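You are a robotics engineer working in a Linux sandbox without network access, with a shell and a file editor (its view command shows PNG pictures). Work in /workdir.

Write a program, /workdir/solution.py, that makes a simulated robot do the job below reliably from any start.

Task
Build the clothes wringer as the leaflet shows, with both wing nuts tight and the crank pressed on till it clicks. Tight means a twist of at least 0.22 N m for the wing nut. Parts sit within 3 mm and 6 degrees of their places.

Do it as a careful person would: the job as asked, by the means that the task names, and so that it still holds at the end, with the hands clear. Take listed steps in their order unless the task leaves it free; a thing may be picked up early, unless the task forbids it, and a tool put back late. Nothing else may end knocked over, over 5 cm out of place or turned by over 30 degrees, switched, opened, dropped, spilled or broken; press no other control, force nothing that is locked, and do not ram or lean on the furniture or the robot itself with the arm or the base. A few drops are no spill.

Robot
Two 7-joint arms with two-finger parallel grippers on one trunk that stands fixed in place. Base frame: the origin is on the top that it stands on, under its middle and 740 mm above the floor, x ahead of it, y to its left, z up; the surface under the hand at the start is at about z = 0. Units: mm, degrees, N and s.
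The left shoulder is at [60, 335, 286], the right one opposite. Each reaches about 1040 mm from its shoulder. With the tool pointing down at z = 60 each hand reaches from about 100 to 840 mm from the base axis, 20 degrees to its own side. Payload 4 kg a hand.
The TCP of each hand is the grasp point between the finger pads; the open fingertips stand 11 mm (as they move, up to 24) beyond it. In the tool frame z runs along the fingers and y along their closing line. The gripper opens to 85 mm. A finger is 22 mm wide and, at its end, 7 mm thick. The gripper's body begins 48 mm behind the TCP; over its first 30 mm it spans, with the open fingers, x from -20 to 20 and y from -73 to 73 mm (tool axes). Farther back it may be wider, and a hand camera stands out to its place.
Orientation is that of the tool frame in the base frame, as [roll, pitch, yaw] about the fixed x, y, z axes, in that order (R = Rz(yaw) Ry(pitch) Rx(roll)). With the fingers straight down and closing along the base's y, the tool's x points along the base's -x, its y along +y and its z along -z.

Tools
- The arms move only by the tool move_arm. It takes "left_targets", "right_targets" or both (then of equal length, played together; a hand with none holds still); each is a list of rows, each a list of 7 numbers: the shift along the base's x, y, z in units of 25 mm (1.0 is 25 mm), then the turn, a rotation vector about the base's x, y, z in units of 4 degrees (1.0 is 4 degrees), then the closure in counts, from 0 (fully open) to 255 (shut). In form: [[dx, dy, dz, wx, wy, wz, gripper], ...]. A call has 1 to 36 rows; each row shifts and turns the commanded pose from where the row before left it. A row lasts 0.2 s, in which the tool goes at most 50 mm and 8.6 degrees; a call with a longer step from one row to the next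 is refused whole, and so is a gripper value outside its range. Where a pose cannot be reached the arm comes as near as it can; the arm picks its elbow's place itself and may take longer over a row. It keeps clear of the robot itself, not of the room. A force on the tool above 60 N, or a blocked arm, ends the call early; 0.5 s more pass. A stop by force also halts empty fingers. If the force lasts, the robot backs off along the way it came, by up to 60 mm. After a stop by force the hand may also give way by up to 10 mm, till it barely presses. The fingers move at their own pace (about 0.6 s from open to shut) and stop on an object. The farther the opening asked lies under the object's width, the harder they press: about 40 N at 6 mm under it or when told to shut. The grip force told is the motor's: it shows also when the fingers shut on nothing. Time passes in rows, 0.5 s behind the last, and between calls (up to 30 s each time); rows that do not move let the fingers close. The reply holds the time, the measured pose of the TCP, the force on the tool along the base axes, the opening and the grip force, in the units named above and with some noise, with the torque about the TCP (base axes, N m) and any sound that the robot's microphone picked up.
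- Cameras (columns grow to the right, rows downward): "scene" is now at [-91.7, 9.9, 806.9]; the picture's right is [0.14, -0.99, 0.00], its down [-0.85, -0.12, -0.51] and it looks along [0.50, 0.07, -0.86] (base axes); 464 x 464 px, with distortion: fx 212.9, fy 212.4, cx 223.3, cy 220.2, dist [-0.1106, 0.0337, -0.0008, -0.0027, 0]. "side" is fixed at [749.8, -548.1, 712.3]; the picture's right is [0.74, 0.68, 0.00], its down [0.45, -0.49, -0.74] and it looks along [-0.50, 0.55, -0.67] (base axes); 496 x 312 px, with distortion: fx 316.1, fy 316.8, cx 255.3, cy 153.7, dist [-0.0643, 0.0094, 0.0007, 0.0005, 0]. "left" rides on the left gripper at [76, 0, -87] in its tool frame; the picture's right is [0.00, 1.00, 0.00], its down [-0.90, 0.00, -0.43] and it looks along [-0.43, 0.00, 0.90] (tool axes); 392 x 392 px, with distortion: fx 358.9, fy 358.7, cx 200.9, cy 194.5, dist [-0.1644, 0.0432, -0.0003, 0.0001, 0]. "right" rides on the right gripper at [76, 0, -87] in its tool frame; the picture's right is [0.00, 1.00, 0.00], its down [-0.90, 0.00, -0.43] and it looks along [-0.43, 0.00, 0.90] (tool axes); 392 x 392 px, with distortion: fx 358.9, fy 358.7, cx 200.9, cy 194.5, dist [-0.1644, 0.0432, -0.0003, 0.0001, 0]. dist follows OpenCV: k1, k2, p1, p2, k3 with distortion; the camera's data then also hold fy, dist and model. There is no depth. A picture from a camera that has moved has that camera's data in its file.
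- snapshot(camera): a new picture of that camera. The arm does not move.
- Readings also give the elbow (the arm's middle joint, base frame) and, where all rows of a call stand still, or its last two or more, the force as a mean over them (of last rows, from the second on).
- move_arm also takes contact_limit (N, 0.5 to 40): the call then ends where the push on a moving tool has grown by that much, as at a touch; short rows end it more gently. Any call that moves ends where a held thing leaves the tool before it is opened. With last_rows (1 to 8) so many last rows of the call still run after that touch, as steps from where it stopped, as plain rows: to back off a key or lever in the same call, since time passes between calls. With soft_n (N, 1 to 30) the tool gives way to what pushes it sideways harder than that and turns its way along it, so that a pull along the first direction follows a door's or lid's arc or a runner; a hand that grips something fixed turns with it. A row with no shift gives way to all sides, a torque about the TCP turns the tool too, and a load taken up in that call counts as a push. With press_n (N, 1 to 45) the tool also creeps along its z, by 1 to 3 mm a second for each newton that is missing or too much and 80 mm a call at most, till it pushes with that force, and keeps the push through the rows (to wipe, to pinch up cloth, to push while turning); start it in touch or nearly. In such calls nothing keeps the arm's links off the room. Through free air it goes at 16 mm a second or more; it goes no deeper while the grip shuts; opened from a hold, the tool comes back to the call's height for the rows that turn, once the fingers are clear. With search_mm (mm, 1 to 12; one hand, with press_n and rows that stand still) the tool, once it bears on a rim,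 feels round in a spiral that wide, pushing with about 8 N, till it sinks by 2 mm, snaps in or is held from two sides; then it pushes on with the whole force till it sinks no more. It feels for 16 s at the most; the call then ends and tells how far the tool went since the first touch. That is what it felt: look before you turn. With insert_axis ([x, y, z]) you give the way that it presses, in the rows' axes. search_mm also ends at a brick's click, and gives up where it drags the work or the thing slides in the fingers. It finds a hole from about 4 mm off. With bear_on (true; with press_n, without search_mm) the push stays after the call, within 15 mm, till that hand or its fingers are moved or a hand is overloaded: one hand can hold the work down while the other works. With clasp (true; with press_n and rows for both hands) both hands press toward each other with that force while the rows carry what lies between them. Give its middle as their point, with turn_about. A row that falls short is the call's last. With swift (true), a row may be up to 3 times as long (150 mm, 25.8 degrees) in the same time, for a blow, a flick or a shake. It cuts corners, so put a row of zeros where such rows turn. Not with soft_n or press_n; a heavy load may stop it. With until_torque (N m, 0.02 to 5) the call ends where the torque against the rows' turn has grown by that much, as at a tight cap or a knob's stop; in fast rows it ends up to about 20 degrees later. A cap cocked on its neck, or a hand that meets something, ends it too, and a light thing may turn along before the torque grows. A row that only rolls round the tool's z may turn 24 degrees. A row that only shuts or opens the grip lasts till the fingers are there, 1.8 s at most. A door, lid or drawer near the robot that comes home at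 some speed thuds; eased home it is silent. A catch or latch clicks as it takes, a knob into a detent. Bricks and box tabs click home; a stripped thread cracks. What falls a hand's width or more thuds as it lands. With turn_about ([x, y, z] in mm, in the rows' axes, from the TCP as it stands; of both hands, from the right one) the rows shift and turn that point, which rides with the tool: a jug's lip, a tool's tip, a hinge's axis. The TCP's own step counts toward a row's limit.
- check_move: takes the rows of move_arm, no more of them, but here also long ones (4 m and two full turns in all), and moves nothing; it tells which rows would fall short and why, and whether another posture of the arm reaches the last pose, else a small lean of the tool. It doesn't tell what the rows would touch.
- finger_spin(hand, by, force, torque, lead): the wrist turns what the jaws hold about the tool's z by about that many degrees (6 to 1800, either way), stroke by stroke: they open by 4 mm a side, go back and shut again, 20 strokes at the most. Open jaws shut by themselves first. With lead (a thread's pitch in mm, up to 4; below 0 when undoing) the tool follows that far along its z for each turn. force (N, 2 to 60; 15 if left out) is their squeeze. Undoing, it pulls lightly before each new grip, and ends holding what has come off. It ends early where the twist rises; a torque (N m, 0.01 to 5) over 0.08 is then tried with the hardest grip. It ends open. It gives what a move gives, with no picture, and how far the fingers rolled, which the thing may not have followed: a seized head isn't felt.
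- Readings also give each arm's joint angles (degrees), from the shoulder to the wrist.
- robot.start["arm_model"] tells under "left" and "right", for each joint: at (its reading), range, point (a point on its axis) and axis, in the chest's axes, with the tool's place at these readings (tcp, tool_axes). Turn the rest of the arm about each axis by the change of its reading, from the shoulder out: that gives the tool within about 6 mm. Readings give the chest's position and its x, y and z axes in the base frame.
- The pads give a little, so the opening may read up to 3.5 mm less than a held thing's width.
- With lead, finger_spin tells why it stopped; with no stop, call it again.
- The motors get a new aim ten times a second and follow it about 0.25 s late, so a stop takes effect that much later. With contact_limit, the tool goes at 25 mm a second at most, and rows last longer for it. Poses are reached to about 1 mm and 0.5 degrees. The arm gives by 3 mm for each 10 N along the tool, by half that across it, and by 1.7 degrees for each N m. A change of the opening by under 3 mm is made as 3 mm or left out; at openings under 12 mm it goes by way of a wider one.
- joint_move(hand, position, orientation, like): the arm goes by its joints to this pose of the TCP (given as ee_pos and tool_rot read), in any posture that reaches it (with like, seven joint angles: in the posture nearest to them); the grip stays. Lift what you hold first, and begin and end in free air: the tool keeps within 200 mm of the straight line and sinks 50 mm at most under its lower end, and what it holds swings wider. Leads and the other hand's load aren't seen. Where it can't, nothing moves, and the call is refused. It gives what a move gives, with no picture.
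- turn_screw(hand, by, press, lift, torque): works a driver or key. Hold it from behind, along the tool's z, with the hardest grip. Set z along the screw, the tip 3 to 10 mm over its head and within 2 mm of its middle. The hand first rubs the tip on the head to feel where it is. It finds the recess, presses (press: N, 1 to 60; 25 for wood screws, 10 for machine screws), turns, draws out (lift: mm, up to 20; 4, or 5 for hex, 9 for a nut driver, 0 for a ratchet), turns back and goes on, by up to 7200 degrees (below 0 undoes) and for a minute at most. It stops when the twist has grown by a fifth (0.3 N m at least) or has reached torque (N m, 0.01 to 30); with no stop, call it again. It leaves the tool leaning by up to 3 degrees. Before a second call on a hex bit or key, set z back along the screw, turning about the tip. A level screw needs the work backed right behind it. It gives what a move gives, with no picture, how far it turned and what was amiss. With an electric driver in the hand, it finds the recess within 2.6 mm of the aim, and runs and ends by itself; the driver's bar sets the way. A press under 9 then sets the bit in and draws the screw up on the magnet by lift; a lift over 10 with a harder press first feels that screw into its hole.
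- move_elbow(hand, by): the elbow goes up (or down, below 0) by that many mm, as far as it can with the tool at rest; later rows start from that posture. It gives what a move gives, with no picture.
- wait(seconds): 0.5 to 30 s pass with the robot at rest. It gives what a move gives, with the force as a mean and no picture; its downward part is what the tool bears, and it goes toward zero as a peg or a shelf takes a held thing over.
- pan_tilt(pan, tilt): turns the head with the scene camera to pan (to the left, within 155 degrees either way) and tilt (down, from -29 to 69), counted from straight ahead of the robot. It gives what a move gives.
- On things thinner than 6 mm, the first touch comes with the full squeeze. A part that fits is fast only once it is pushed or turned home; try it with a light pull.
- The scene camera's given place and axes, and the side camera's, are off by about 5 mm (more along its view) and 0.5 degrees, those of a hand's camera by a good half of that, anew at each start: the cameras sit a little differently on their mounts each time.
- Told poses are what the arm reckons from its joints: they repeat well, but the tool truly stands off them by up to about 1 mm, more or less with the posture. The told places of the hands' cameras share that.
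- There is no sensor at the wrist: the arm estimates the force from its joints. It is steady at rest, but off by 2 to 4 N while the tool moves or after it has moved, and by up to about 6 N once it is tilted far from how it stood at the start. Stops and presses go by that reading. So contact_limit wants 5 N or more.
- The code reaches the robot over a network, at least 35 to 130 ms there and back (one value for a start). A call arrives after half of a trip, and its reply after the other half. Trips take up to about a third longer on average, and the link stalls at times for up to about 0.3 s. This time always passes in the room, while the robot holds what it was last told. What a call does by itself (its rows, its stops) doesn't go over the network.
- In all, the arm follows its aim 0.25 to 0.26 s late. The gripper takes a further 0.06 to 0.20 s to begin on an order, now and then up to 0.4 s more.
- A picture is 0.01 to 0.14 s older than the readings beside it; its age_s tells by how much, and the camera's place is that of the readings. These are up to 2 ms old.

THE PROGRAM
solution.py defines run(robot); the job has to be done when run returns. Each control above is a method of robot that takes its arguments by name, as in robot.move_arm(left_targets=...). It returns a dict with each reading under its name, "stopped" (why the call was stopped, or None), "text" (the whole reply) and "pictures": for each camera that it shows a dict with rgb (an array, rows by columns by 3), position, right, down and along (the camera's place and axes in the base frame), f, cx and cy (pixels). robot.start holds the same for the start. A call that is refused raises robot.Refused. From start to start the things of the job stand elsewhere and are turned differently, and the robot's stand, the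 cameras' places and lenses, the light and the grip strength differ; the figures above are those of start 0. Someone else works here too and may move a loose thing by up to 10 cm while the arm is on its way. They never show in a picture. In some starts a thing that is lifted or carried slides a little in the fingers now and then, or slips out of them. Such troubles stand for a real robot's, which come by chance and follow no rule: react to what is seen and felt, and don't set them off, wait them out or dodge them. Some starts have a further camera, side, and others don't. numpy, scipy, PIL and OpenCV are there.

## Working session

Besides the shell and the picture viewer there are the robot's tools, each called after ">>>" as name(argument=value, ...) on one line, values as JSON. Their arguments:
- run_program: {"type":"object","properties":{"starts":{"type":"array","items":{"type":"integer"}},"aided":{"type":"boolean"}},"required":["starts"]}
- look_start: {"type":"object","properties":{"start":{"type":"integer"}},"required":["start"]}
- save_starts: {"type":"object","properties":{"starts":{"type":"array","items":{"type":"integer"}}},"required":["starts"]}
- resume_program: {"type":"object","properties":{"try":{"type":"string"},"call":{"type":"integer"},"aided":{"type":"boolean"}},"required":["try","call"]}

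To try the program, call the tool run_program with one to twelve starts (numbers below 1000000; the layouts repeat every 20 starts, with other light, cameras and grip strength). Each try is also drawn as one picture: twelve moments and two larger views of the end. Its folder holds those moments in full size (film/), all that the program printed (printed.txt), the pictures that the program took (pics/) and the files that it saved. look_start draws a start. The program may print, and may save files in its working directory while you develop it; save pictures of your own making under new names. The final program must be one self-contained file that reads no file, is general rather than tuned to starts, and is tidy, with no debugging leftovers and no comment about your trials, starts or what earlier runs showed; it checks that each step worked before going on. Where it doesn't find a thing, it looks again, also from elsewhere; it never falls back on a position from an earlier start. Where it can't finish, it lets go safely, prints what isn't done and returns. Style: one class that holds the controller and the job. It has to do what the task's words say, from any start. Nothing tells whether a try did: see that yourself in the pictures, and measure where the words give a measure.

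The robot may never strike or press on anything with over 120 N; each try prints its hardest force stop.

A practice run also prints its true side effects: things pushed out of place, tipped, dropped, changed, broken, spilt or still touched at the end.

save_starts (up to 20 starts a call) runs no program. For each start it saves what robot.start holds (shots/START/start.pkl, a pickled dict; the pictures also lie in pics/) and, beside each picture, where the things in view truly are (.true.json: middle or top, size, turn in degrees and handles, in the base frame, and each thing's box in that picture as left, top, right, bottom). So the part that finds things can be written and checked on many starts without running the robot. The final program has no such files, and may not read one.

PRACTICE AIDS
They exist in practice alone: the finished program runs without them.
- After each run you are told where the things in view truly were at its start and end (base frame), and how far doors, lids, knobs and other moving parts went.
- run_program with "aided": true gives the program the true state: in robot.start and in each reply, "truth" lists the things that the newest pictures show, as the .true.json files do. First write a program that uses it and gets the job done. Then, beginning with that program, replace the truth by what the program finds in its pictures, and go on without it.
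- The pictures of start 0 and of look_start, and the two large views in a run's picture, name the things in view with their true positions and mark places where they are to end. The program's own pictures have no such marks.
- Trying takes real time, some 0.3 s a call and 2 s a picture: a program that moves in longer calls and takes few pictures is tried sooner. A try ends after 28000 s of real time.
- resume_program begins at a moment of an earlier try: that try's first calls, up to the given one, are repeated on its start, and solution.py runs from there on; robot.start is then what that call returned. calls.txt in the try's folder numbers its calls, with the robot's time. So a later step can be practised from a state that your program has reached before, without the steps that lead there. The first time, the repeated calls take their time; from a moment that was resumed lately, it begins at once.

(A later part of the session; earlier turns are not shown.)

```bash
cd /workdir; cat src/4_ctl.py | sed -n 1,520p
```

```text
# ---------------------------------------------------------------- the controller and the job

SURE, LIKELY, FINE = 1.0, 0.55, (5, 4, 3, 2, 2)
SURVEY = [("left", 400), ("left", 200), ("right", -400), ("right", -200), ("right", 0)]
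SURVEY_SHIFTS = [(330, 0), (250, 60), (430, -60), (330, 120), (500, 0)]


def require(condition, trouble):
    if not condition:
        raise RuntimeError(trouble)


def cheapest(options, cost, surcharge, limit=np.inf):
    """The least total under the limit and its option; the surcharge is worked out only where it can matter."""
    best = limit, None
    for price, option in sorted(((cost(option), option) for option in options), key=lambda entry: entry[0]):
        if price < best[0]:
            best = min(best, (price + surcharge(option), option), key=lambda entry: entry[0])
    return best


class Wringer:
    """One hand works at a time, by its own camera, while the other waits at the side."""

    def __init__(self, robot):
        self.robot = robot
        self.state = robot.start
        self.hand = "right"
        self.aim = self.tool()
        self.closure = 0
        self.told = {hand: inv(self.tool(hand)) @ camera_of(robot.start["pictures"][hand]) for hand in SIDE}
        self.mount = dict(self.told)
        self.table, self.latest, self.frames, self.berths = {}, {}, {}, {}
        self.fixtures = list(ROBOT)
        self.todo = list(STEPS)
        self.built, self.loose, self.shunned, self.blanks, self.laid = [], [], [], [], []
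        self.load = None
        self.clicked = False
        self.attempt = 0

    # ------------------------------------------------------------ moving

    def reading(self, name):
        return self.state[f"{self.hand}_{name}"]

    def tool(self, hand=None):
        hand = hand or self.hand
        pose = shift(*self.state[hand + "_ee_pos"])
        pose[:3, :3] = Rotation.from_euler("xyz", self.state[hand + "_tool_rot"], degrees=True).as_matrix()
        return pose

    def follow(self, poses, **options):
        """Runs the tool through the poses; False where something stopped it."""
        for begin in range(0, len(poses), 36):
            way = [self.aim] + poses[begin:begin + 36]
            rows = [[*((b - a)[:3, 3] / 25), *(six_of(b @ inv(a))[3:] / 4), self.closure] for a, b in zip(way, way[1:])]
            self.state = self.robot.move_arm(**{self.hand + "_targets": np.array(rows).tolist()}, **options)
            miss = six_of(inv(way[-1]) @ self.tool())
            tracking = not self.state["stopped"] and norm(miss) < 2
            self.aim = way[-1] @ nudge(miss * (0.3 if tracking else 1))
            self.clicked |= any(sound in self.state["text"].partition("heard")[2] for sound in ("snap", "click"))
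            require(not self.load or self.gripping(), "it slipped out of the fingers")
            if self.state["stopped"]:
                return False
        return True

    def route(self, goal, step):
        """Poses on the straight way, turning the way round that the last joint allows."""
        hand, start = self.hand, self.aim
        guess = easy_yaw(hand, start) - SIDE[hand] * self.reading("joint angles")[6]
        first = guess + wrap(yaw_of(start) - guess)
        last = easy_yaw(hand, goal) + wrap(yaw_of(goal) - easy_yaw(hand, goal))
        if norm(six_of(inv(start) @ goal)[3:]) < 45 and norm((goal - start)[:2, 3]) < 100:
            last = first + wrap(last - first)
        a, b = np.r_[start[:3, 3], first, lean_of(start)], np.r_[goal[:3, 3], last, lean_of(goal)]
        count = int(np.ceil(max(norm((b - a)[:3]) / step, (abs(last - first) + norm((b - a)[4:])) / 8, 1)))
        return [tool_at(v[:3], v[3], v[4:]) for v in np.linspace(a, b, count + 1)[1:]]

    def move(self, goal, step=25.0, **options):
        return self.follow(self.route(goal, step) + [goal], **options)

    def drag(self, goals):
        """Takes the tool through the goals against a resistance, aiming ahead by as much as the arm gives."""
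        aim, ahead = self.aim, np.zeros(3)
        for goal in goals:
            self.aim, aim = aim, shift(*ahead) @ goal
            self.move(aim, 3)
            ahead = np.clip(ahead + (goal - self.tool())[:3, 3], -7, 7)

    def rise(self, z=TRAVEL, step=25.0):
        if self.aim[2, 3] < z - 3:
            self.move(shift(z=z - self.aim[2, 3]) @ self.aim, step)

    def raise_elbow(self):
        """Brings the elbow up, and undoes any half turn that the shoulder's joints have taken against each other."""
        hand = self.hand
        self.state = self.robot.move_elbow(hand=hand, by=300)
        joints = self.reading("joint angles")
        if abs(joints[0]) > 110 or abs(joints[2]) > 70:
            swing = -SIDE[hand] * heading(wrist_from_shoulder(hand, self.aim))
            roll = -SIDE[hand] * wrap(yaw_of(self.aim) - easy_yaw(hand, self.aim))
            with suppress(self.robot.Refused):
                self.state = self.robot.joint_move(hand=hand, position=self.reading("ee_pos"),
                                                   orientation=self.reading("tool_rot"), like=[swing, 10, 0, 90, 0, 80, roll])
        self.aim = self.tool()

    def aloft(self, goal):
        """A pose above the goal and above everything, with as much of the goal's lean as the arm manages there."""
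        point = [*goal[:2, 3], max(TRAVEL, goal[2, 3])]
        poses = [tool_at(point, yaw_of(goal), share * lean_of(goal)) for share in (1, 0.75, 0.5, 0.25)]
        return min(poses, key=lambda pose: max(strain(self.hand, pose), 0.9))

    def travel(self, goal):
        """Up, across above everything, and down to the goal; straight there where that is short and clear.
        A held part stays low as far as the way is clear."""
        def clear(pose):
            return self.room(pose, self.reading("opening")) > 18 and strain(self.hand, pose) < 0.9

        straight = self.route(goal, 25)
        if self.load and self.aim[2, 3] < 150:
            self.follow(list(takewhile(clear, self.route(shift(z=self.aim[2, 3] - goal[2, 3]) @ goal, 20))))
        elif not self.load and len(straight) < 10 and 90 < min(self.aim[2, 3], goal[2, 3]) < 285 and all(map(clear, straight)):
            if self.move(goal) and norm(six_of(inv(goal) @ self.aim)) < 5:
                return
        above = self.aloft(goal)
        for tolerance in (5, 5, 30):
            self.rise(above[2, 3])
            self.move(above, 25 if self.load else 35)
            self.raise_elbow()
            if norm(six_of(inv(above) @ self.aim)) < tolerance:
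                self.move(goal)
                break
        require(norm(six_of(inv(goal) @ self.aim)) < 5, "the arm did not get there")

    def grip(self, opening):
        self.closure = int(np.clip(round(255 * (1 - opening / 85)), 0, 255))
        self.follow([self.aim] * 3)

    def gripping(self):
        return self.reading("grip_force") > 8

    def park(self):
        self.travel(tool_at([300, 520 * SIDE[self.hand], 360], 90 * SIDE[self.hand]))

    def use(self, hand):
        if hand != self.hand:
            self.park()
            self.hand, self.closure = hand, 0
            self.aim = self.tool()

    # ------------------------------------------------------------ looking

    def look(self):
        picture = self.robot.snapshot(camera=self.hand)["pictures"][self.hand]
        if self.hand not in self.table:
            self.table[self.hand] = commonest_tint(picture["rgb"])
        tool = camera_of(picture) @ inv(self.told[self.hand])
        self.latest[self.hand] = make_view(picture, tool, self.mount[self.hand], self.reading("opening"), self.table[self.hand])
        return self.latest[self.hand]

    def observe(self, part, pose):
        """Three pictures of a part at about this pose: from above and aslant from two sides."""
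        middle, others = apply(pose, part.core.mean(0)), self.assembly() + self.fixtures
        points = apply(pose, part.point[::len(part.point) // 80])
        axes = (turn(Z, 25 * self.attempt) @ level(pose))[:3, :3]

        def cost(tool):
            return strain(self.hand, tool) + tool[2, 3] / 300 + norm(six_of(inv(self.aim) @ tool)[3:]) / 250

        def flaws(tool):
            view = SimpleNamespace(**{**vars(self.latest[self.hand]), "camera": tool @ self.mount[self.hand],
                                      "blockers": [(finger_shape(85), tool)]})
            return 3 * (self.room(tool, 85) < 20) + 4 * (1 - in_sight(view, points, others).mean())

        views = []
        for slants in ([0 * X], [24 * X, -24 * X], [24 * Y, -24 * Y]):
            tools = [shift(*middle) @ turn(axes @ slant) @ overhead((160 + 1.5 * part.radius + extra) * Z, yaw)
                     for slant, extra, yaw in product(slants, (0, 70, 140), range(0, 360, 30))]
            self.travel(cheapest(tools, cost, flaws)[1])
            views.append(self.look())
        return views

    def survey(self, x, y):
        """Pictures of the whole table from above, by hand."""
        views = {hand: [] for hand in SIDE}
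        for hand, side in sorted(SURVEY, key=lambda spot: spot[0] != self.hand):
            self.use(hand)
            self.travel(overhead([x, side + y * SIDE[hand], 440], 90 * SIDE[hand]))
            views[hand].append(self.look())
        return views

    def calibrate(self, frame):
        """Finds the camera's true place on the hand, and the frame's pose as this hand sees it, from three sides."""
        views = []
        for yaw in 90 * SIDE[self.hand] * np.array([1, 2, 3]):
            self.travel(tool_at([*(frame[:2, 3] - 45 * turn(Z, yaw)[:2, 0]), 300], yaw))
            views.append(self.look())
        pads = make_shape(pad_solids(85.2))
        bare = [SimpleNamespace(**{**vars(view), "blockers": []}) for view in views]

        def unpack(numbers):
            return self.told[self.hand] @ nudge(numbers[3:]), about(frame, [*numbers[:2], 0, 0, 0, numbers[2]])

        def scene(numbers):
            mount, pose = unpack(numbers)
            return ([(view, view.tool @ mount, FRAME, pose, ()) for view in views]
                    + [(view, view.tool @ mount, pads, view.tool, ()) for view in bare])

        found = fit(scene, [6, 6, 3, 2, 2.5, 3.5, 0.2, 0.2, 0.2], reaches=(20, 16, 12, 8, 6, 4, 3, 2, 2))
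        log('calibrate', found, [round(agreement(v, s, p, o), 2) for v, _, s, p, o in scene(found)], six_of(unpack(found)[1]))  #DEV
        require(min(agreement(view, FRAME, pose, others) for view, _, _, pose, others in scene(found)[:3]) > 0.35,
                "the frame is not where it seemed to be")
        self.mount[self.hand], self.frames[self.hand] = unpack(found)

    def find_frame(self, views):
        """Finds the frame, or where it stands now."""
        if len(self.frames) == len(SIDE):
            frame = track_frame(views, self.frames[self.hand], self.built)
            require(frame is not None, "the frame is not to be seen")
            return self.note_frame(frame, 3)
        sightings = [sighting for view in views for sighting in search(view, "frame", self.fixtures, FLOORS[0])]
        require(sightings, "the frame is not to be seen")
        frame = level(max(sightings, key=lambda sighting: sighting.score).pose)
        frame[2, 3] = 0
        for hand in sorted(SIDE, key=lambda hand: hand != self.hand):
            self.use(hand)
            self.calibrate(frame)

    def note_frame(self, frame, least=1.8):
        """Enters the frame's pose for both hands, if it is clearly not where it was."""
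        change = level(frame @ inv(self.frames[self.hand]))
        change[2, 3] = 0
        corners = apply(self.frames[self.hand], FRAME.corners)
        if norm(apply(change, corners) - corners).mean() > least:
            log('FRAME MOVED', six_of(inv(self.frames[self.hand]) @ frame))  #DEV
            self.frames = {hand: change @ pose for hand, pose in self.frames.items()}

    def look_round(self):
        """Finds the frame and all the parts that are still to be fitted; each attempt looks from other places.
        Clear sightings count first, then what was seen before, then mere likenesses at any height."""
        views = self.survey(*SURVEY_SHIFTS[max(self.attempt - 1, 0) % len(SURVEY_SHIFTS)])
        everything = views["left"] + views["right"]
        self.fixtures = ROBOT + (find_leaflet(everything) or self.fixtures[len(ROBOT):])
        self.find_frame(everything)
        for hand in SIDE:
            for view in views[hand]:
                view.camera = view.tool @ self.mount[hand]
        wanted, earlier, self.loose = [step.name for step in self.todo], self.loose, []

        def sightings(floors, least):
            found = [thing for name, view, floor in product(set(wanted), everything, floors)
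                     for thing in search(view, name, self.assembly() + self.fixtures, floor)
                     if thing.score > least and floor in self.floors_at(thing.middle)]
            return sorted(found, key=lambda thing: 0.2 * self.on_frame(thing.middle) - thing.score + 0.3 * sum(
                name == thing.name and norm(middle - thing.middle) < 30 for name, middle in self.blanks))

        def admit(things):
            for new in things:
                if new.name in wanted and all(norm(new.middle - old.middle) > 18 and (
                        new.name != old.name or gap(new.part, new.pose, old.part, old.pose) > -4) for old in self.loose):
                    wanted.remove(new.name)
                    self.loose.append(new)
                    self.berths.setdefault(new.name, shift(*new.pose[:2, 3], LEVELS[1]) @ turn(Z, heading(new.pose[:3, 0])))
                    log('found', new.name, new.pose[:3, 3], round(heading(new.pose[:3, 0])), new.pose[2, :3], round(getattr(new, 'score', 0), 2))  #DEV

        admit(thing for thing in sightings(FLOORS[:1], SURE) if not self.on_frame(thing.middle))
        log('unsure', wanted, [(t['name'], t['centre'], t['yaw'], t['tilt']) for t in self.robot.seen.values() if t['name'].replace('wringer ', '') in wanted])  #DEV
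        admit(earlier)
        admit(sightings(FLOORS, LIKELY))
        for v in everything: overlay(v, [(t.part, t.pose) for t in self.loose], f'o{self.robot.n:03d}_survey{[id(e) for e in everything].index(id(v))}')  #DEV

    def on_frame(self, point, margin=0):
        return all(abs(apply(inv(self.frames[self.hand]), point)[:2]) < np.add((122, 55), margin))

    def floors_at(self, point):
        """The heights at which a loose part may lie there."""
        return FLOORS if self.on_frame(point, 25) else FLOORS[:2]

    def inspect(self, thing):
        """The loose part as near pictures show it; it takes the place of what was known of it."""
        self.use("left" if thing.middle[1] > 0 else "right")
        views = self.observe(thing.part, thing.pose)
        self.forget(thing)
        others = self.assembly() + self.fixtures
        found = locate(views, thing.name, others, self.floors_at(thing.middle), thing.middle)
        log('inspect', thing.name, *((found.pose[:3, 3], round(heading(found.pose[:3, 0])), found.pose[2, :3], found.odd, found.shown, truly(self, thing.name, found.pose)) if found else ['NONE', truly(self, thing.name, thing.pose)]))  #DEV
        overlays(views, thing.name, (found or thing).pose, 'inspect', thing.middle)  #DEV
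        return self.note(found) if found else self.doubt(thing, "it is not where it seemed to be")

    def doubt(self, thing, trouble):
        """Drops a sighting that has led nowhere; the next look round prefers others."""
        self.forget(thing)
        self.blanks.append((thing.name, thing.middle))
        raise RuntimeError(trouble)

    def note(self, thing):
        """Enters a loose part, in place of any of its kind that was thought to lie there."""
        self.loose = [thing] + [old for old in self.loose if old.name != thing.name
                                or norm(old.middle - thing.middle) > thing.part.radius]
        return thing

    def forget(self, thing):
        self.loose = [other for other in self.loose if other is not thing]

    def assembly(self):
        frame = self.frames[self.hand]
        return [(FRAME, frame)] + [(part, frame @ place) for part, place in self.built]

    # ------------------------------------------------------------ choosing a hand and a hold

    def room(self, tool, opening, skip=None):
        """How far the hand and its load would be from the things around them."""
        things = self.assembly() + self.fixtures + [(t.part, t.pose) for t in self.loose if t is not skip]
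        own = [(hand_shape(round(opening)), tool)] + ([(self.load.part, tool @ self.load.held)] if self.load else [])
        return min(gap(*mine, *thing) for mine, thing in product(own, things))

    def plan(self, things, holds, places, lifts, limit, steepest):
        """The easiest way to take one of the things to one of the places, which are (cost, pose in the frame)."""
        @cache
        def taking(i, h):
            tool, width = things[i].pose @ holds[h].tool, holds[h].width + 11
            return 3 * np.exp(-min(self.room(backed(tool, up), width, things[i]) + up / 20 for up in (0, 30, 70)) / 2)

        @cache
        def putting(p, h):
            for lift in lifts:
                room = self.room(self.frames[self.hand] @ shift(z=lift) @ places[p][1] @ holds[h].tool,
                                 holds[h].width + 3, things[0])
                if room > 3:
                    break
            return 3 * np.exp(-room / 2) + (lift - lifts[0]) / 60, lift

        def surcharge(option):
            _, _, h, i, p = option
            return taking(i, h) + putting(p, h)[0] + limit * (putting(p, h)[0] > 3.5)

        options = []
        for hand, (h, hold), (i, thing) in product(SIDE, enumerate(holds), enumerate(things)):
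            tool = thing.pose @ hold.tool
            cost = hold.cost + effort(hand, tool) + 0.05 * (hand != self.hand)
            if cost < limit and norm(lean_of(tool)) < steepest and taking(i, h) < 3:
                cost += 0.7 * sum(norm(six_of(inv(tool) @ failed)) < 15 for failed in self.shunned)
                options += [(cost + price + effort(hand, self.frames[hand] @ place @ hold.tool), hand, h, i, p)
                            for p, (price, place) in enumerate(places)]
        cost, option = cheapest(options, lambda option: option[0], surcharge, limit)
        if not option:
            log('plan', things[0].name, 'None', len(options))  #DEV
            return None
        _, hand, h, i, p = option
        log('plan', things[0].name, round(cost, 2), hand, round(taking(i, h), 2), putting(p, h), places[p][0], 'lean', lean_of(things[i].pose @ holds[h].tool), lean_of(self.frames[hand] @ places[p][1] @ holds[h].tool), 'w', holds[h].width, round(yaw_of(things[i].pose @ holds[h].tool)), round(yaw_of(self.frames[hand] @ places[p][1] @ holds[h].tool)))  #DEV
        return SimpleNamespace(cost=cost, hand=hand, hold=holds[h], thing=things[i], place=places[p][1], lift=putting(p, h)[1])

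    def plan_step(self, step, things):
        return self.plan(things, step.holds, [(0, step.seat @ way) for way in step.turns], step.lifts, 3.3, 55)

    def plan_laying_out(self, thing):
        places = self.open_places(thing.name, thing)
        return (self.plan([thing], firm_holds(thing.name), places, [8], 8, 70)
                or self.plan([thing], rough_holds(thing), places, [8], 10, 70))

    def open_places(self, name, skip=None):
        """Where a part can be put down, as (cost, pose in the frame): a nut on the top bar, another small part
        where a large flat one lay, a large one where it lay itself. Turns that were used before cost more, and so
        do places of the crank from which no hand could fit it."""
        part, frame, last = PARTS[name], self.frames[self.hand], STEPS[-1]
        fitting = [(hand, hold, min(effort(hand, frame @ last.seat @ way @ hold.tool) for way in last.turns))
                   for hand, hold in product(SIDE, last.holds)]

        def sequel(place):
            return min(4, *(cost + effort(hand, frame @ place @ hold.tool) for hand, hold, cost in fitting)) if part is CRANK else 0

        own = [inv(frame) @ self.berths[name]]
        flat = [inv(frame) @ self.berths[other] @ shift(x) for other in ("drip pan", "top bar") for x in (-30, 30)]
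        spots = [shift(z=NUT_SEAT)] if part is NUT else own + flat if part is CRANK else flat if part.radius < 60 else own
        places = [(cost + (spot is own[0] and yaw % 180 > 0), spot @ turn(Z, yaw) @ lie)
                  for spot, yaw, (cost, lie) in product(spots, range(0, 360, 30), HANDLING[name][1])]
        return [(cost + sequel(place) + 1.5 * sum(abs(np.diag(inv(old) @ place)[:3]).min() > 0.9 for old in self.laid), place)
                for cost, place in places if all(gap(part, frame @ place, t.part, t.pose) > 4 for t in self.loose if t is not skip)]

    def choose_crank_end(self):
        """Turns the frame's coordinates so that x points to the end at which the crank is easier to press on."""
        missing = {step.name for step in STEPS} - set(self.berths)
        require(not missing, "not to be seen: " + ", ".join(sorted(missing)))
        loose, costs = self.loose, []
        self.loose = [thing for thing in loose if thing.part is CRANK]
        self.built = [(step.part, step.seat) for step in STEPS[:-1]]
        ends = [self.frames, {hand: frame @ HALF_TURN for hand, frame in self.frames.items()}]
        for self.frames in ends:
            plan = self.plan_step(STEPS[-1], self.loose)
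            costs.append(plan.cost if plan else np.inf)
        self.frames, self.loose, self.built = ends[np.argmin(costs)], loose, []

    # ------------------------------------------------------------ taking and putting

    def see_loose(self, thing, views, **options):
        """Renews the pose of a loose part that the fingers are about to take."""
        others = self.assembly() + [(t.part, t.pose) for t in self.loose if t is not thing]
        before = thing.pose  #DEV
        fits = relocate(views, thing, others, **options)
        log('near', thing.pose[:3, 3] - before[:3, 3], thing.pose[:3, 3], np.degrees(np.arcsin(thing.pose[2, :3].clip(-1, 1))), round(fits, 2), truly(self, thing.name, thing.pose))  #DEV
        overlay(views[-1], [(thing.part, thing.pose)], f'o{self.robot.n:03d}_near')  #DEV
        if fits < 0.33:
            self.forget(thing)
            raise RuntimeError("it is no longer where it was")

    def approach(self, thing, hold):
        """Brings the open fingers just above the part, which is looked at from two places on the way."""
        def merit(pose):
            sight = apply(inv(pose @ self.mount[self.hand]), thing.middle)
            return (min(self.room(pose, self.reading("opening"), thing), 12) - 12 * (strain(self.hand, pose) > 1)
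                    - 8 * (max(abs(sight[:2])) > 0.4 * sight[2]))

        tool = settled(thing) @ hold.tool
        above, axes = backed(tool, 55 + 0.6 * thing.part.radius), level(tool)[:3, :2]
        asides = [(-45, 0), (-30, 0), (-15, 0), (0, 0), (30, 35), (30, -35), (30, 0), (55, 0)]
        if min(self.room(backed(tool, up), 85, thing) for up in (55, 100, 150)) < 8:
            self.grip(hold.width + 11)
        self.travel(max((shift(*axes @ aside) @ above for aside in asides), key=merit))
        first = self.look()
        self.see_loose(thing, [first])
        self.move(backed(settled(thing) @ hold.tool, 55))
        self.grip(hold.width + 11)
        self.move(backed(settled(thing) @ hold.tool, 30))
        sight = (first.camera - thing.pose)[:3, 3]
        self.see_loose(thing, [first, self.look()], moves=[sight * z / sight[2] for z in (0, -4, 4)], sink=3)

    def take(self, plan):
        """Grips the part as planned, and notes how it sits in the hand before it is lifted."""
        self.use(plan.hand)
        thing, hold, part = plan.thing, plan.hold, plan.thing.part
        self.shunned.append(thing.pose @ hold.tool)
        self.approach(thing, hold)
        goal = settled(thing) @ hold.tool
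        self.move(goal, 2.5, contact_limit=8)
        require(norm((self.tool() - goal)[:3, 3]) < 4, "the fingers met something")
        self.grip(hold.width - hold.squeeze)
        narrower = hold.width - self.reading("opening")
        require(self.gripping() and -4 < narrower < max(hold.squeeze - 4, 4), "the fingers missed it")
        self.forget(thing)
        view, tilt = self.look(), tilt_slack(thing)
        others = self.assembly() + [(t.part, t.pose) for t in self.loose]
        pads = shift(*apply(goal, tip_reach(hold.width) * Z))
        poses = [refine([view], part, pads @ turn(Z, angle) @ inv(pads) @ thing.pose, [2, 2, 0.05, tilt, tilt, 3], others,
                        (10, 8, 6, 4, 3, 2, 2)) for angle in (range(-60, 61, 8) if narrower > 4 else [0])]
        pose = max(poses, key=lambda pose: agreement(view, part, pose, others))
        held = inv(view.tool) @ pose
        self.load = SimpleNamespace(name=thing.name, part=part, held=held, seen=in_hand(view, part, held))
        log('held', six_of(held @ hold.tool), 'seen', six_of(self.load.seen @ hold.tool), round(agreement(view, part, pose, others), 2), round(agreement(view, part, view.tool @ self.load.seen), 2), truly(self, thing.name, pose))  #DEV
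        overlay(view, [(part, pose)], f'o{self.robot.n:03d}_held')  #DEV
        self.rise(self.aim[2, 3] + 24, 6)
        self.rise(self.aim[2, 3] + 30, 15)

    def watch_load(self):
        """A picture, after which the held part's pose takes in any sliding."""
        load, view, others = self.load, self.look(), self.assembly()
        seen = in_hand(view, load.part, load.seen, others)
        slid = norm(apply(seen, load.part.corners) - apply(load.seen, load.part.corners)).mean()
        before, after = (agreement(view, load.part, view.tool @ held, others) for held in (load.seen, seen))
        if slid > 1.2 and after > before + 0.13:
            load.held, load.seen = seen @ inv(load.seen) @ load.held, seen
        log('watch', 'SLID' * (load.seen is seen), round(slid, 2), round(before, 2), round(after, 2), truly(self, None, view.tool @ load.held))  #DEV
        view.blockers.append((load.part, view.tool @ load.seen))
        return view

    def let_go(self, wider=11):
        """Opens the fingers a little, draws back any finger that is under the part, rises and opens them fully."""
        underneath, self.load = self.load and abs(self.aim[2, 1]) > 0.55, None
        self.grip(self.reading("opening") + wider)
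        if underneath:
            self.move(shift(z=3) @ self.aim, 1.5)
            self.move(shift(*-20 * self.aim[:2, 2], 1) @ self.aim, 2)
        self.move(shift(z=25) @ self.aim if underneath else backed(self.aim, 25), 5)
        self.rise(260)
        self.grip(85)

    def put_aside(self):
        """Lowers the held part onto an open place, as near upright as the hold allows, and lets go."""
        load, frame = self.load, self.frames[self.hand]

        def tool(place, lift=0):
            return shift(z=lift) @ frame @ place @ inv(load.held)

        def crowding(option):
            return 3 * np.exp(-self.room(tool(option[1], 8), self.reading("opening") + 11) / 2)

        places = self.open_places(load.name)
        require(places, "there is no room to put it down")
        _, (_, place) = cheapest(places, lambda option: option[0] + effort(self.hand, tool(option[1])), crowding)
        log('aside', six_of(frame @ place), lean_of(tool(place)))  #DEV
        self.travel(tool(place, 30))
        self.watch_load()
        self.move(tool(place, 8), 4, contact_limit=8)
        self.move(tool(place, -4), 1, contact_limit=6)
        self.let_go()
        self.laid.append(shift(*-place[:3, 3]) @ place)
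        return self.note(make_thing(load.name, frame @ place))

    def aim_at(self, step, views):
        """The frame's pose, as the pictures show it around the step's seat."""
        others = self.assembly()[1:]
        frame = refine(views, FRAME, self.frames[self.hand], [0.8, 0.8, 0.5, 0.03, 0.03, 0.15], others, FINE)
        log('frame', six_of(inv(self.frames[self.hand]) @ frame), [round(agreement(v, FRAME, frame, others), 2) for v in views])  #DEV
        require(agreement(views[0], FRAME, frame, others) > 0.3, "the frame has moved")
        if step.guide:
            shape, place = step.guide
            poses = [refine(views, shape, frame @ shift(x, y) @ place, [0.8, 0.8, 0.3, 0.01, 0.01, 0.01], (), FINE)
                     for x, y in product((0, -2.5, 2.5), repeat=2)]
            frame = max(poses, key=lambda pose: agreement(views[-1], shape, pose)) @ inv(place)
            log('guide', six_of(inv(self.frames[self.hand]) @ frame))  #DEV
        overlay(views[-1], [views[-1].blockers[-1], (step.guide[0], frame @ step.guide[1]) if step.guide else (FRAME, frame)], f'o{self.robot.n:03d}_aim', others * (not step.guide))  #DEV
        return frame

    def insert(self, step, plan):
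        """Brings the held part to its seat; where it meets an edge, draws back and tries a little to one side."""
        frame = self.frames[self.hand]
        across = np.array([1.6 * Z, Y] if step.axis is X else [X, Y])

        def goal(distance, poke=(0, 0)):
```

```bash
cd /workdir; cat src/4_ctl.py | sed -n 520,775p
```

```text
        def goal(distance, poke=(0, 0)):
            return frame @ shift(*(distance * step.axis + poke @ across)) @ plan.place @ inv(self.load.held)

        def still_to_go():
            return (inv(frame) @ self.tool() @ self.load.held - plan.place)[:3, 3] @ step.axis

        distance = step.catch + 10
        start = goal(distance)
        lookout = min((shift(*side * frame[:2, 1], max(z - start[2, 3], 0)) @ start
                       for z in (TRAVEL, 250, 210) for side in (70, -70)),
                      key=lambda pose: strain(self.hand, pose) + 3 * (self.room(pose, 85) < 20) - pose[2, 3] / 80)
        self.travel(lookout)
        first = self.watch_load()
        frame = self.aim_at(step, [first])
        self.move(shift(z=(lookout - start)[2, 3]) @ goal(distance))
        if not self.move(goal(distance), 5, contact_limit=9):
            require(step.axis is Z, "something is in the way")
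            distance = still_to_go() + 10
            self.move(goal(distance), 2)
        deepest, pokes, self.clicked = np.inf, [np.zeros(2)], False
        while pokes:
            poke = pokes.pop(0)
            frame = self.aim_at(step, [first, self.watch_load()])
            self.move(goal(distance - 4, poke), 2)
            self.move(goal(plan.lift or -3, poke), 1.3, contact_limit=9)
            left = still_to_go()
            log('POKE', step.name, poke, round(left - plan.lift, 2))  #DEV
            if left < plan.lift + min(step.catch / 2, 5.5) or self.clicked and step.part is CRANK:
                return
            if left < deepest - 4:
                deepest, pokes = left, list(poke + POKES)
            distance = max(deepest + 10, left + 6)
            self.move(goal(distance, poke), 2)
        self.move(goal(max(distance, step.catch + 7)), 3)
        raise RuntimeError("it does not go in")

    def see_at_seat(self, step, views):
        """The part's pose if the pictures show it at or near its seat, and how far from the seat that is."""
        frame, others = self.frames[self.hand], self.assembly()
        if len(views) > 1:
            frame = refine(views, FRAME, frame, [0.8, 0.8, 0.5, 0.03, 0.03, 0.15], others[1:], FINE)
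            self.note_frame(frame)
        seats = np.array([frame @ step.seat @ way for way in step.ways])
        pose = best_pose(views, step.part, seats, step.play, others)
        shown, off = evidence(views, step.part, pose, others)[:2], norm((pose - seats)[:, :3, 3]).min()
        log('SEATED', step.name, len(views), all(shown > step.proof), round(off, 1), six_of(inv(frame @ step.seat) @ pose), shown, truly(self, step.name, pose))  #DEV
        overlays(views, step.name, pose, 'seated', (frame @ step.seat)[:3, 3])  #DEV
        return (pose if all(shown > step.proof) else None), off

    def see_seated(self, step, trouble):
        """The pose of a fitted part, from where the hand is."""
        pose, off = self.see_at_seat(step, [self.look()])
        require(pose is not None and off < 5, trouble)
        return pose

    def seated(self, step):
        """Whether the part is seen in its seat; one that is only near it counts as loose."""
        pose, off = self.see_at_seat(step, self.observe(step.part, self.frames[self.hand] @ step.seat))
        if pose is None:
            return False
        thing = self.note(make_thing(step.name, pose, odd=True))
        if off < (2.4 if step.play is LENGTHWISE else 4):
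            self.forget(thing)
            return True
        return False

    # ------------------------------------------------------------ the wing nuts and the crank

    def twist(self):
        """The torque against turning clockwise, as the resting arm reads it."""
        self.follow([self.aim] * 2)
        return self.reading("torque")[2]

    def roll(self, angle, pace, **options):
        """Turns the tool clockwise about the vertical."""
        angles = np.linspace(0, angle, 1 + int(np.ceil(abs(angle) / pace)))[1:]
        return self.follow([about(self.aim, np.array([0, 0, 0, 0, 0, -a])) for a in angles], **options)

    def spare_roll(self):
        """How far the wrist can comfortably go on turning clockwise."""
        return 90 + wrap(yaw_of(self.aim) - easy_yaw(self.hand, self.aim))

    def wind(self, push):
        """Turns the nut between the pads till the wrist ends, or its wings push the pads apart with that force."""
        for _ in range(8):
            if self.spare_roll() < 5:
                break
            free = self.roll(self.spare_roll(), 10, until_torque=0.35)
            for count in range(16):
                if self.reading("grip_force") > push and not self.state["stopped"]:
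                    return True
                if self.reading("grip_force") < 3 and (free or count > 2):
                    break
                self.roll(3, 1.5)
        return False

    def tighten(self, step):
        """Screws the nut down by half turns, with the fingers as a fork round its body, till it is well tight."""
        stud = apply(self.frames[self.hand], step.seat[:3, 3])
        easy = easy_yaw(self.hand, tool_at(stud, 0))
        self.travel(tool_at(stud + 70 * Z, easy))
        nut = self.see_seated(step, "it is not on its stud")
        goal = tool_at([*nut[:2, 3], NUT_SEAT + 5 + tip_reach(NUT_FORK)], easy + 10 + wrap(heading(nut[:3, 0]) - easy - 10, 180))
        self.grip(52)
        self.move(shift(z=35) @ goal)
        self.move(goal, 2.5, contact_limit=9)
        require(norm((self.tool() - goal)[:3, 3]) < 3, "the fingers met something")
        push = 14
        for _ in range(20):
            self.grip(NUT_FORK)
            require(self.reading("opening") < NUT_FORK + 5, "the fingers are on its wings")
            if self.wind(push):
                loaded = self.twist()
                self.grip(52)
                log('TWIST', push, loaded, self.twist())  #DEV
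                if loaded - self.twist() > 0.33:
                    return self.let_go()
                push = min(push + 3, 22)
            else:
                self.grip(52)
            self.roll(-190 if self.spare_roll() < 30 else -10, 12)
        raise RuntimeError("it does not get tight")

    def press_crank(self, step):
        """Pushes the held crank along the roller, ever harder, till it clicks; takes it off again if it does not."""
        frame, start = self.frames[self.hand], self.aim
        out, ahead = frame[:3, 0], 0

        def frame_slid():
            return -(inv(frame @ step.seat) @ self.tool() @ self.load.held)[0, 3] - ROLLER_PLAY

        while not self.clicked and ahead < 40 and self.reading("contact_force") @ out < 50 and frame_slid() < 6:
            ahead += 3
            if not self.follow([shift(*(back - ahead) * out) @ start for back in (2, 1, 0, 0, 0)]):
                break
            self.aim = shift(*-ahead * out) @ start
        self.note_frame(frame @ shift(-max(frame_slid(), 0)))
        self.move(shift(*3 * out) @ self.tool() if self.clicked else shift(*30 * out) @ start, 2)
        require(self.clicked, "it does not click")
        self.let_go(6)

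    def hang_crank(self, step):
        """Leads the crank by its handle till it hangs down, with the roller drawn back to the middle.
        It is led past the bottom by as much as it has been seen to spring back."""
        side, target = 0, 0.0
        for _ in range(5):
            crank, off = self.see_at_seat(step, self.observe(CRANK, self.frames[self.hand] @ step.seat))
            require(crank is not None and off < 15, "it is not on the roller")
            out, aside, _, rolled = six_of(inv(self.frames[self.hand] @ step.seat) @ crank)[:4]
            if abs(rolled) < min(3.5 + self.attempt, 5.5) and abs(out) < 1.8:
                return
            spring = np.clip((rolled - target) * side, 0, 15) if side else 3.5
            side, seat = np.sign(rolled), self.frames[self.hand] @ step.seat @ shift(0, aside)
            target = -side * spring
            course = [(out, rolled)] + [(0, angle) for angle in np.linspace(rolled, target, 2 + int(abs(rolled) / 10))[1:]]
            ways = [[shift(*apply(seat @ shift(x) @ turn(X, angle), HANDLE) - seat[:3, 3]) @ seat @ hold.tool
                     for x, angle in course] for hold in HANDLE_HOLDS]
            way = min(ways, key=lambda way: max(strain(self.hand, tool) + (self.room(tool, 36) < 5) for tool in way))
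            self.grip(HANDLE_WIDTH + 11)
            self.travel(backed(way[0], 25))
            require(self.move(way[0], 2.5, contact_limit=9), "the fingers met something")
            self.grip(HANDLE_WIDTH - 2)
            self.drag(way[1:] + 2 * way[-1:])
            self.let_go()
        raise RuntimeError("it does not turn down")

    # ------------------------------------------------------------ the job

    def prepare(self):
        if not self.attempt:
            self.use("left")
            self.look_round()
        self.choose_crank_end()

    def fetch(self, step):
        """Takes the step's part in a hold that it can be fitted with, laying it out afresh where it lies awkwardly."""
        things = [thing for thing in self.loose if thing.name == step.name]
        require(things, "it is not to be seen")
        plan = self.plan_step(step, things) if len(things) > 1 else None
        thing = plan.thing if plan else things[0]
        for _ in range(4):
            thing = self.inspect(thing)
            plan = self.plan_step(step, [thing])
            if plan:
                self.take(plan)
                return plan
            self.take(self.plan_laying_out(thing) or self.doubt(thing, "no hand can get at it"))
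            thing = self.put_aside()
        raise RuntimeError("it does not lie so that it can be fitted")

    def fit_part(self, step):
        if self.attempt and self.seated(step):
            return
        self.insert(step, self.fetch(step))
        if step.part is CRANK:
            return self.press_crank(step)
        self.let_go()
        require(self.seated(step), "it does not sit in its place")

    def recover(self):
        """Puts down what the hand holds, and brings the hand up clear."""
        if self.load and self.gripping():
            self.put_aside()
        else:
            self.let_go()

    def persist(self, name, action, *arguments):
        """Does something; where that fails, looks round and has another go, with the same hand to begin."""
        for self.attempt in range(8):
            try:
                if self.attempt:
                    hand = self.hand
                    self.recover()
                    self.look_round()
                    self.use(hand)
                return action(*arguments)
            except (RuntimeError, self.robot.Refused) as trouble:
                print(f"{name}: {trouble}")
                log('TROUBLE', name, trouble)  #DEV
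        raise RuntimeError(name)

    def do_step(self, step):
        self.persist(step.name, self.fit_part, step)
        if step.part is NUT:
            keep(self, 'nut on')  #DEV
            self.persist(step.name, self.tighten, step)
        if step.part is CRANK:
            self.persist(step.name, self.hang_crank, step)
        self.built.append((step.part, step.seat))
        self.shunned, self.blanks, self.laid = [], [], []

    def build(self):
        try:
            if not self.frames:  #DEV0
                self.persist("looking round", self.prepare)
            while self.todo:
                keep(self, self.todo[0].name)  #DEV
                self.do_step(self.todo[0])
                self.todo.pop(0)
            print("The wringer is built.")
        except RuntimeError:
            print("Not done:", ", ".join(step.name for step in self.todo))
            for way_out in (self.recover, self.let_go):
                with suppress(RuntimeError, self.robot.Refused):
                    way_out()
        with suppress(RuntimeError, self.robot.Refused):
            self.park()


def run(robot):
    return dev_run(robot)  #DEV
    Wringer(robot).build()
```

```bash
cd /workdir; cat src/1_geo.py src/0_dev.py
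```

```text
"""Builds the clothes wringer with two arms and their hand cameras."""
from contextlib import suppress
from functools import cache
from itertools import product, takewhile
from types import SimpleNamespace

import cv2
import numpy as np
from scipy.spatial import ConvexHull
from scipy.spatial.transform import Rotation

X, Y, Z = np.eye(3)


# ---------------------------------------------------------------- poses (4 x 4, mm and degrees)

def shift(x=0.0, y=0.0, z=0.0):
    pose = np.eye(4)
    pose[:3, 3] = x, y, z
    return pose


def turn(axis, angle=1.0):
    pose = np.eye(4)
    pose[:3, :3] = Rotation.from_rotvec(np.multiply(axis, angle), degrees=True).as_matrix()
    return pose


def nudge(six):
    """Pose from a shift and a rotation vector."""
    return shift(*six[:3]) @ turn(six[3:])


def about(pose, six):
    """The pose shifted and turned about its own origin, along the base's axes."""
    return shift(*(pose[:3, 3] + six[:3])) @ turn(six[3:]) @ shift(*-pose[:3, 3]) @ pose


def six_of(pose):
    return np.r_[pose[:3, 3], Rotation.from_matrix(pose[:3, :3]).as_rotvec(degrees=True)]


def inv(pose):
    return np.linalg.inv(pose)


def apply(pose, points):
    return np.asarray(points, float) @ pose[:3, :3].T + pose[:3, 3]


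def norm(v):
    return np.linalg.norm(v, axis=-1)


def heading(v):
    return np.degrees(np.arctan2(v[1], v[0]))


def level(pose):
    """The pose with its z axis upright."""
    return shift(*pose[:3, 3]) @ turn(Z, heading(pose[:3, 0]))


def wrap(angle, period=360.0):
    return (angle + period / 2) % period - period / 2


# ---------------------------------------------------------------- shapes made of convex solids

def box(x, y, z):
    return np.array([(a, b, c) for a in x for b in y for c in z], float)


def lathe(axis, profile, at=(0, 0, 0), sides=24):
    """Round solid about a coordinate axis; the profile lists (place on the axis, radius)."""
    angle = np.arange(sides) * 2 * np.pi / sides
    rings = [np.c_[np.full(sides, s), r * np.cos(angle), r * np.sin(angle)] for s, r in profile]
    return np.roll(np.vstack(rings), axis, axis=1) + at


def slab(axis, span, outline):
    """A convex outline in the other two coordinates, drawn out along a coordinate axis."""
    return np.array([np.insert(np.array(p, float), axis, s) for s in span for p in outline])


def mirrored(solids, *signs):
    return list(solids) + [s * sign for sign in signs for s in solids]


def depth_in(planes, points):
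    """How far the points lie inside the deepest solid (negative outside)."""
    return np.max([-(points @ p[:, :3].T + p[:, 3]).max(-1) for p in planes], axis=0)


def make_shape(solids, spacing=2.5, rounded=(0, 0, 0)):
    """Bounding planes of the solids and sample points on their edges, save those along the direction rounded."""
    planes, samples = [], []
    for corners in solids:
        hull = ConvexHull(corners)
        normal = hull.equations[:, :3]
        planes.append(np.unique(hull.equations.round(5), axis=0))
        for i, neighbours in enumerate(hull.neighbors):
            for k, j in enumerate(neighbours):
                if j > i and normal[i] @ normal[j] < 0.9999:
                    a, b = corners[np.delete(hull.simplices[i], k)]
                    count = max(1, round(norm(b - a) / spacing))
                    for t in (np.arange(count) + 0.5) / count:
                        samples.append(np.r_[a + t * (b - a), (b - a) / norm(b - a), normal[i], normal[j]])
    point, tangent, face_a, face_b = np.split(np.array(samples), 4, axis=1)
    sharp = (face_a * face_b).sum(1) < 0.85
    angle = (np.arange(12) + 0.5)[:, None, None] * np.pi / 6
    ring = point + 0.2 * (np.cos(angle) * face_a + np.sin(angle) * np.cross(tangent, face_a))
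    filled = (depth_in(planes, ring) > 0).sum(0)
    keep = (filled < 12) & ~(sharp & (filled == 6)) & (abs(tangent @ rounded) < 0.9)
    return SimpleNamespace(planes=planes, point=point[keep], tangent=tangent[keep], face_a=face_a[keep],
                           face_b=face_b[keep], sharp=sharp[keep], corners=np.vstack(solids))
import pickle as _pk, time as _t, os as _os
np.set_printoptions(precision=2, suppress=True, linewidth=200)
def log(*a):
    with open('log.txt', 'a') as f: f.write(' '.join(' '.join(map(str,a)).split()).replace('[ ','[')+'\n')
class Spy:
    """numbers the calls, logs them and keeps the truth"""
    def __init__(s, r, n=0):
        s.r = r; s.start = r.start; s.Refused = r.Refused; s.n = n; s.truth = r.start.get('truth'); s.t0=_t.time(); s.quiet=False; s.seen={}; s.fuse=None
    def __getattr__(s, name):
        def f(**k):
            s.n += 1
            if name == 'move_arm' and s.fuse is not None and _W.load and 'contact_limit' not in k:
                rows = k[_W.hand + '_targets']
                if s.fuse < len(rows):
                    del rows[s.fuse + 4:]
                    for r in rows[s.fuse:]: r[6] = max(r[6] - 50, 0)
                    rows.append([0] * 6 + [rows[-1][6]]); del rows[36:]; s.fuse = None; s.seen = {}; log('INJECTED DROP')
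                else: s.fuse -= len(rows)
            try: o = getattr(s.r, name)(**k)
            except s.Refused as e: s.n -= 1; log('REFUSED', name, e); raise
            if name == 'snapshot':
                s.truth = o.get('truth'); s.pic = o['pictures'][k['camera']]
                for t in s.truth or []: s.seen[t['name'], tuple(np.round(np.array(t['centre'])/15))] = t
                log(f'#{s.n} snap', k['camera'])
            elif name == 'check_move': log(f'#{s.n} check', o['text'])
            else:
                h = k.get('hand') or ('left' if 'left_targets' in k else 'right')
                opt = {a: b for a, b in k.items() if 'targets' not in a and a != 'hand' and name != 'joint_move'}
                extra = [l for l in o['text'].split('\n') if l and not l.startswith(('time','left_','right_','chest','head','left joints','right joints','stopped')) and name!='move_elbow']
                log(f"#{s.n} t{o['time']:.0f}/{_t.time()-s.t0:.0f} {name if name!='move_arm' else len(k[h+'_targets'])} {h[0]}", opt or '', np.array(o[h+'_ee_pos']), np.array(o[h+'_tool_rot']), 'F', np.array(o.get(h+'_mean force', o[h+'_contact_force'])), 'T', np.array(o[h+'_torque']), 'o', o[h+'_opening'], o[h+'_grip_force'], 'j', np.round(o[h+'_joint angles']).astype(int), (o['stopped'] or '')[:110], extra or '')
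            return o
        return f
def overlay(view, items, tag, others=(), scale=2):
    im = cv2.resize(view.rgb.clip(0, 255).astype(np.uint8), None, fx=scale, fy=scale, interpolation=cv2.INTER_CUBIC)
    for i, (shape, pose) in enumerate(items):
        for q in seen_edges(view, shape, pose, items[:i] + items[i+1:] + list(others))[1]:
            cv2.circle(im, tuple(int(round(x)) for x in (q + 0.5) * scale - 0.5), 1, (0, 255, 255) if i else (255, 0, 255), -1)
    cv2.imwrite(tag + '.jpg', im[::-1, ::-1, ::-1])
    _pk.dump(dict(rgb=view.rgb.astype(np.uint8), tool=view.tool, camera=view.camera, focal=view.focal, centre=view.centre, dist=view.dist, poses=[p for _, p in items],
                  opening=_W.reading('opening'), table=tint(255*cv2.GaussianBlur(view.rgb/255,(0,0),0.7))[9,9]-view.tint[9,9], truth=_W.robot.truth, frame=_W.frames.get(_W.hand), nbuilt=len(_W.built), hand=_W.hand), open(tag + '.pkl', 'wb'))
def overlays(views, name, pose, tag, near):
    tag = f'o{_W.robot.n:03d}_{tag}'; ims = []
    for view in views:
        im = cv2.resize(view.rgb.clip(0, 255).astype(np.uint8), None, fx=1.5, fy=1.5, interpolation=cv2.INTER_CUBIC)
        for q in seen_edges(view, PARTS[name], pose, _W.assembly())[1]: im[tuple(np.round((q[::-1] + 0.5) * 1.5 - 0.5).astype(int))] = (255, 0, 255)
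        ims.append(im[::-1, ::-1, ::-1])
    cv2.imwrite(tag + '.jpg', np.hstack(ims))
    _pk.dump(dict(views=[dict(rgb=v.rgb.astype(np.uint8), tool=v.tool, camera=v.camera, focal=v.focal, centre=v.centre, dist=v.dist, opening=_W.reading('opening'), table=_W.table[_W.hand], poses=[]) for v in views],
                  name=name, pose=pose, near=near, truth=_W.robot.truth, frame=_W.frames[_W.hand], nbuilt=len(_W.built), fixtures=[p for _, p in _W.fixtures[len(ROBOT):]]), open(tag + '.mv', 'wb'))
def keep(w, tag):
    d = {k: v for k, v in vars(w).items() if k not in ('robot', 'state', 'todo', 'built', 'loose', 'fixtures', 'latest')}
    d['done'] = len(w.built); d['leaflet'] = [p for _, p in w.fixtures[len(ROBOT):]]
    d['latest'] = {h: SimpleNamespace(rgb=np.zeros(v.rgb.shape, np.uint8), focal=v.focal, centre=v.centre, dist=v.dist) for h, v in w.latest.items()}
    d['loose'] = [(t.name, t.pose, t.odd) for t in w.loose]
    _pk.dump(d, open(f'state_{w.robot.n}.pkl', 'wb')); log('==== KEEP', tag, w.robot.n)
def restore(w, path):
    d = _pk.load(open(path, 'rb')); n = d.pop('done')
    w.todo = STEPS[n:]; w.built = [(s.part, s.seat) for s in STEPS[:n]]; w.fixtures = ROBOT + [(LEAFLET, p) for p in d.pop('leaflet')]
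    w.loose = [make_thing(*t) for t in d.pop('loose')]
    w.clicked = False; vars(w).update(d); w.robot.n = int(path.split('_')[-1][:-4])
def truly(w, name, pose):
    ts = [t for t in (w.robot.truth or []) if t['name'].replace('wringer ', '') in ([name] if name else PARTS) and (name or 'frame' not in t['name'])]
    if not ts: return ''
    t = min(ts, key=lambda t: norm((true_pose(t) - pose)[:3, 3]))
    return f"TRUE {t['centre']} y{t['yaw']} t{t['tilt']} d{pose[:3, :3].T @ (true_pose(t) - pose)[:3, 3]}"
def dev_run(robot):
    global _W
    import traceback
    robot = Spy(robot)
    if RESUME:
        w = _W = Wringer.__new__(Wringer); w.robot = robot; restore(w, RESUME)
        w.state = robot.r.wait(seconds=0.5); robot.n += 1
    else: w = _W = Wringer(robot)
    try: w.build()
    except Exception: log(traceback.format_exc()); print(traceback.format_exc())
    log('END', w.state['time'])
def true_pose(t):
    n = t['name']; P = shift(*t['centre']) @ turn(Z, t['yaw'])
    if n == 'wringer frame': return P @ shift(z=-101)
    if n == 'drip pan': return P @ shift(z=-11)
    if 'block' in n: return P
    if n == 'crank roller': return P @ turn(Z, 90) @ shift(x=-18)
    if n == 'top roller': return P @ turn(Z, 90)
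    if n == 'leaf spring': return P @ shift(z=-9)
    if n == 'top bar': return P @ shift(z=-8)
    if n == 'wing nut': return P @ turn(X, t['tilt']) @ shift(z=-11.5)
    if n == 'wringer crank': return P @ turn(Z, -90) @ turn(X, 90) @ shift(-35, 0, 24)
    return P
```

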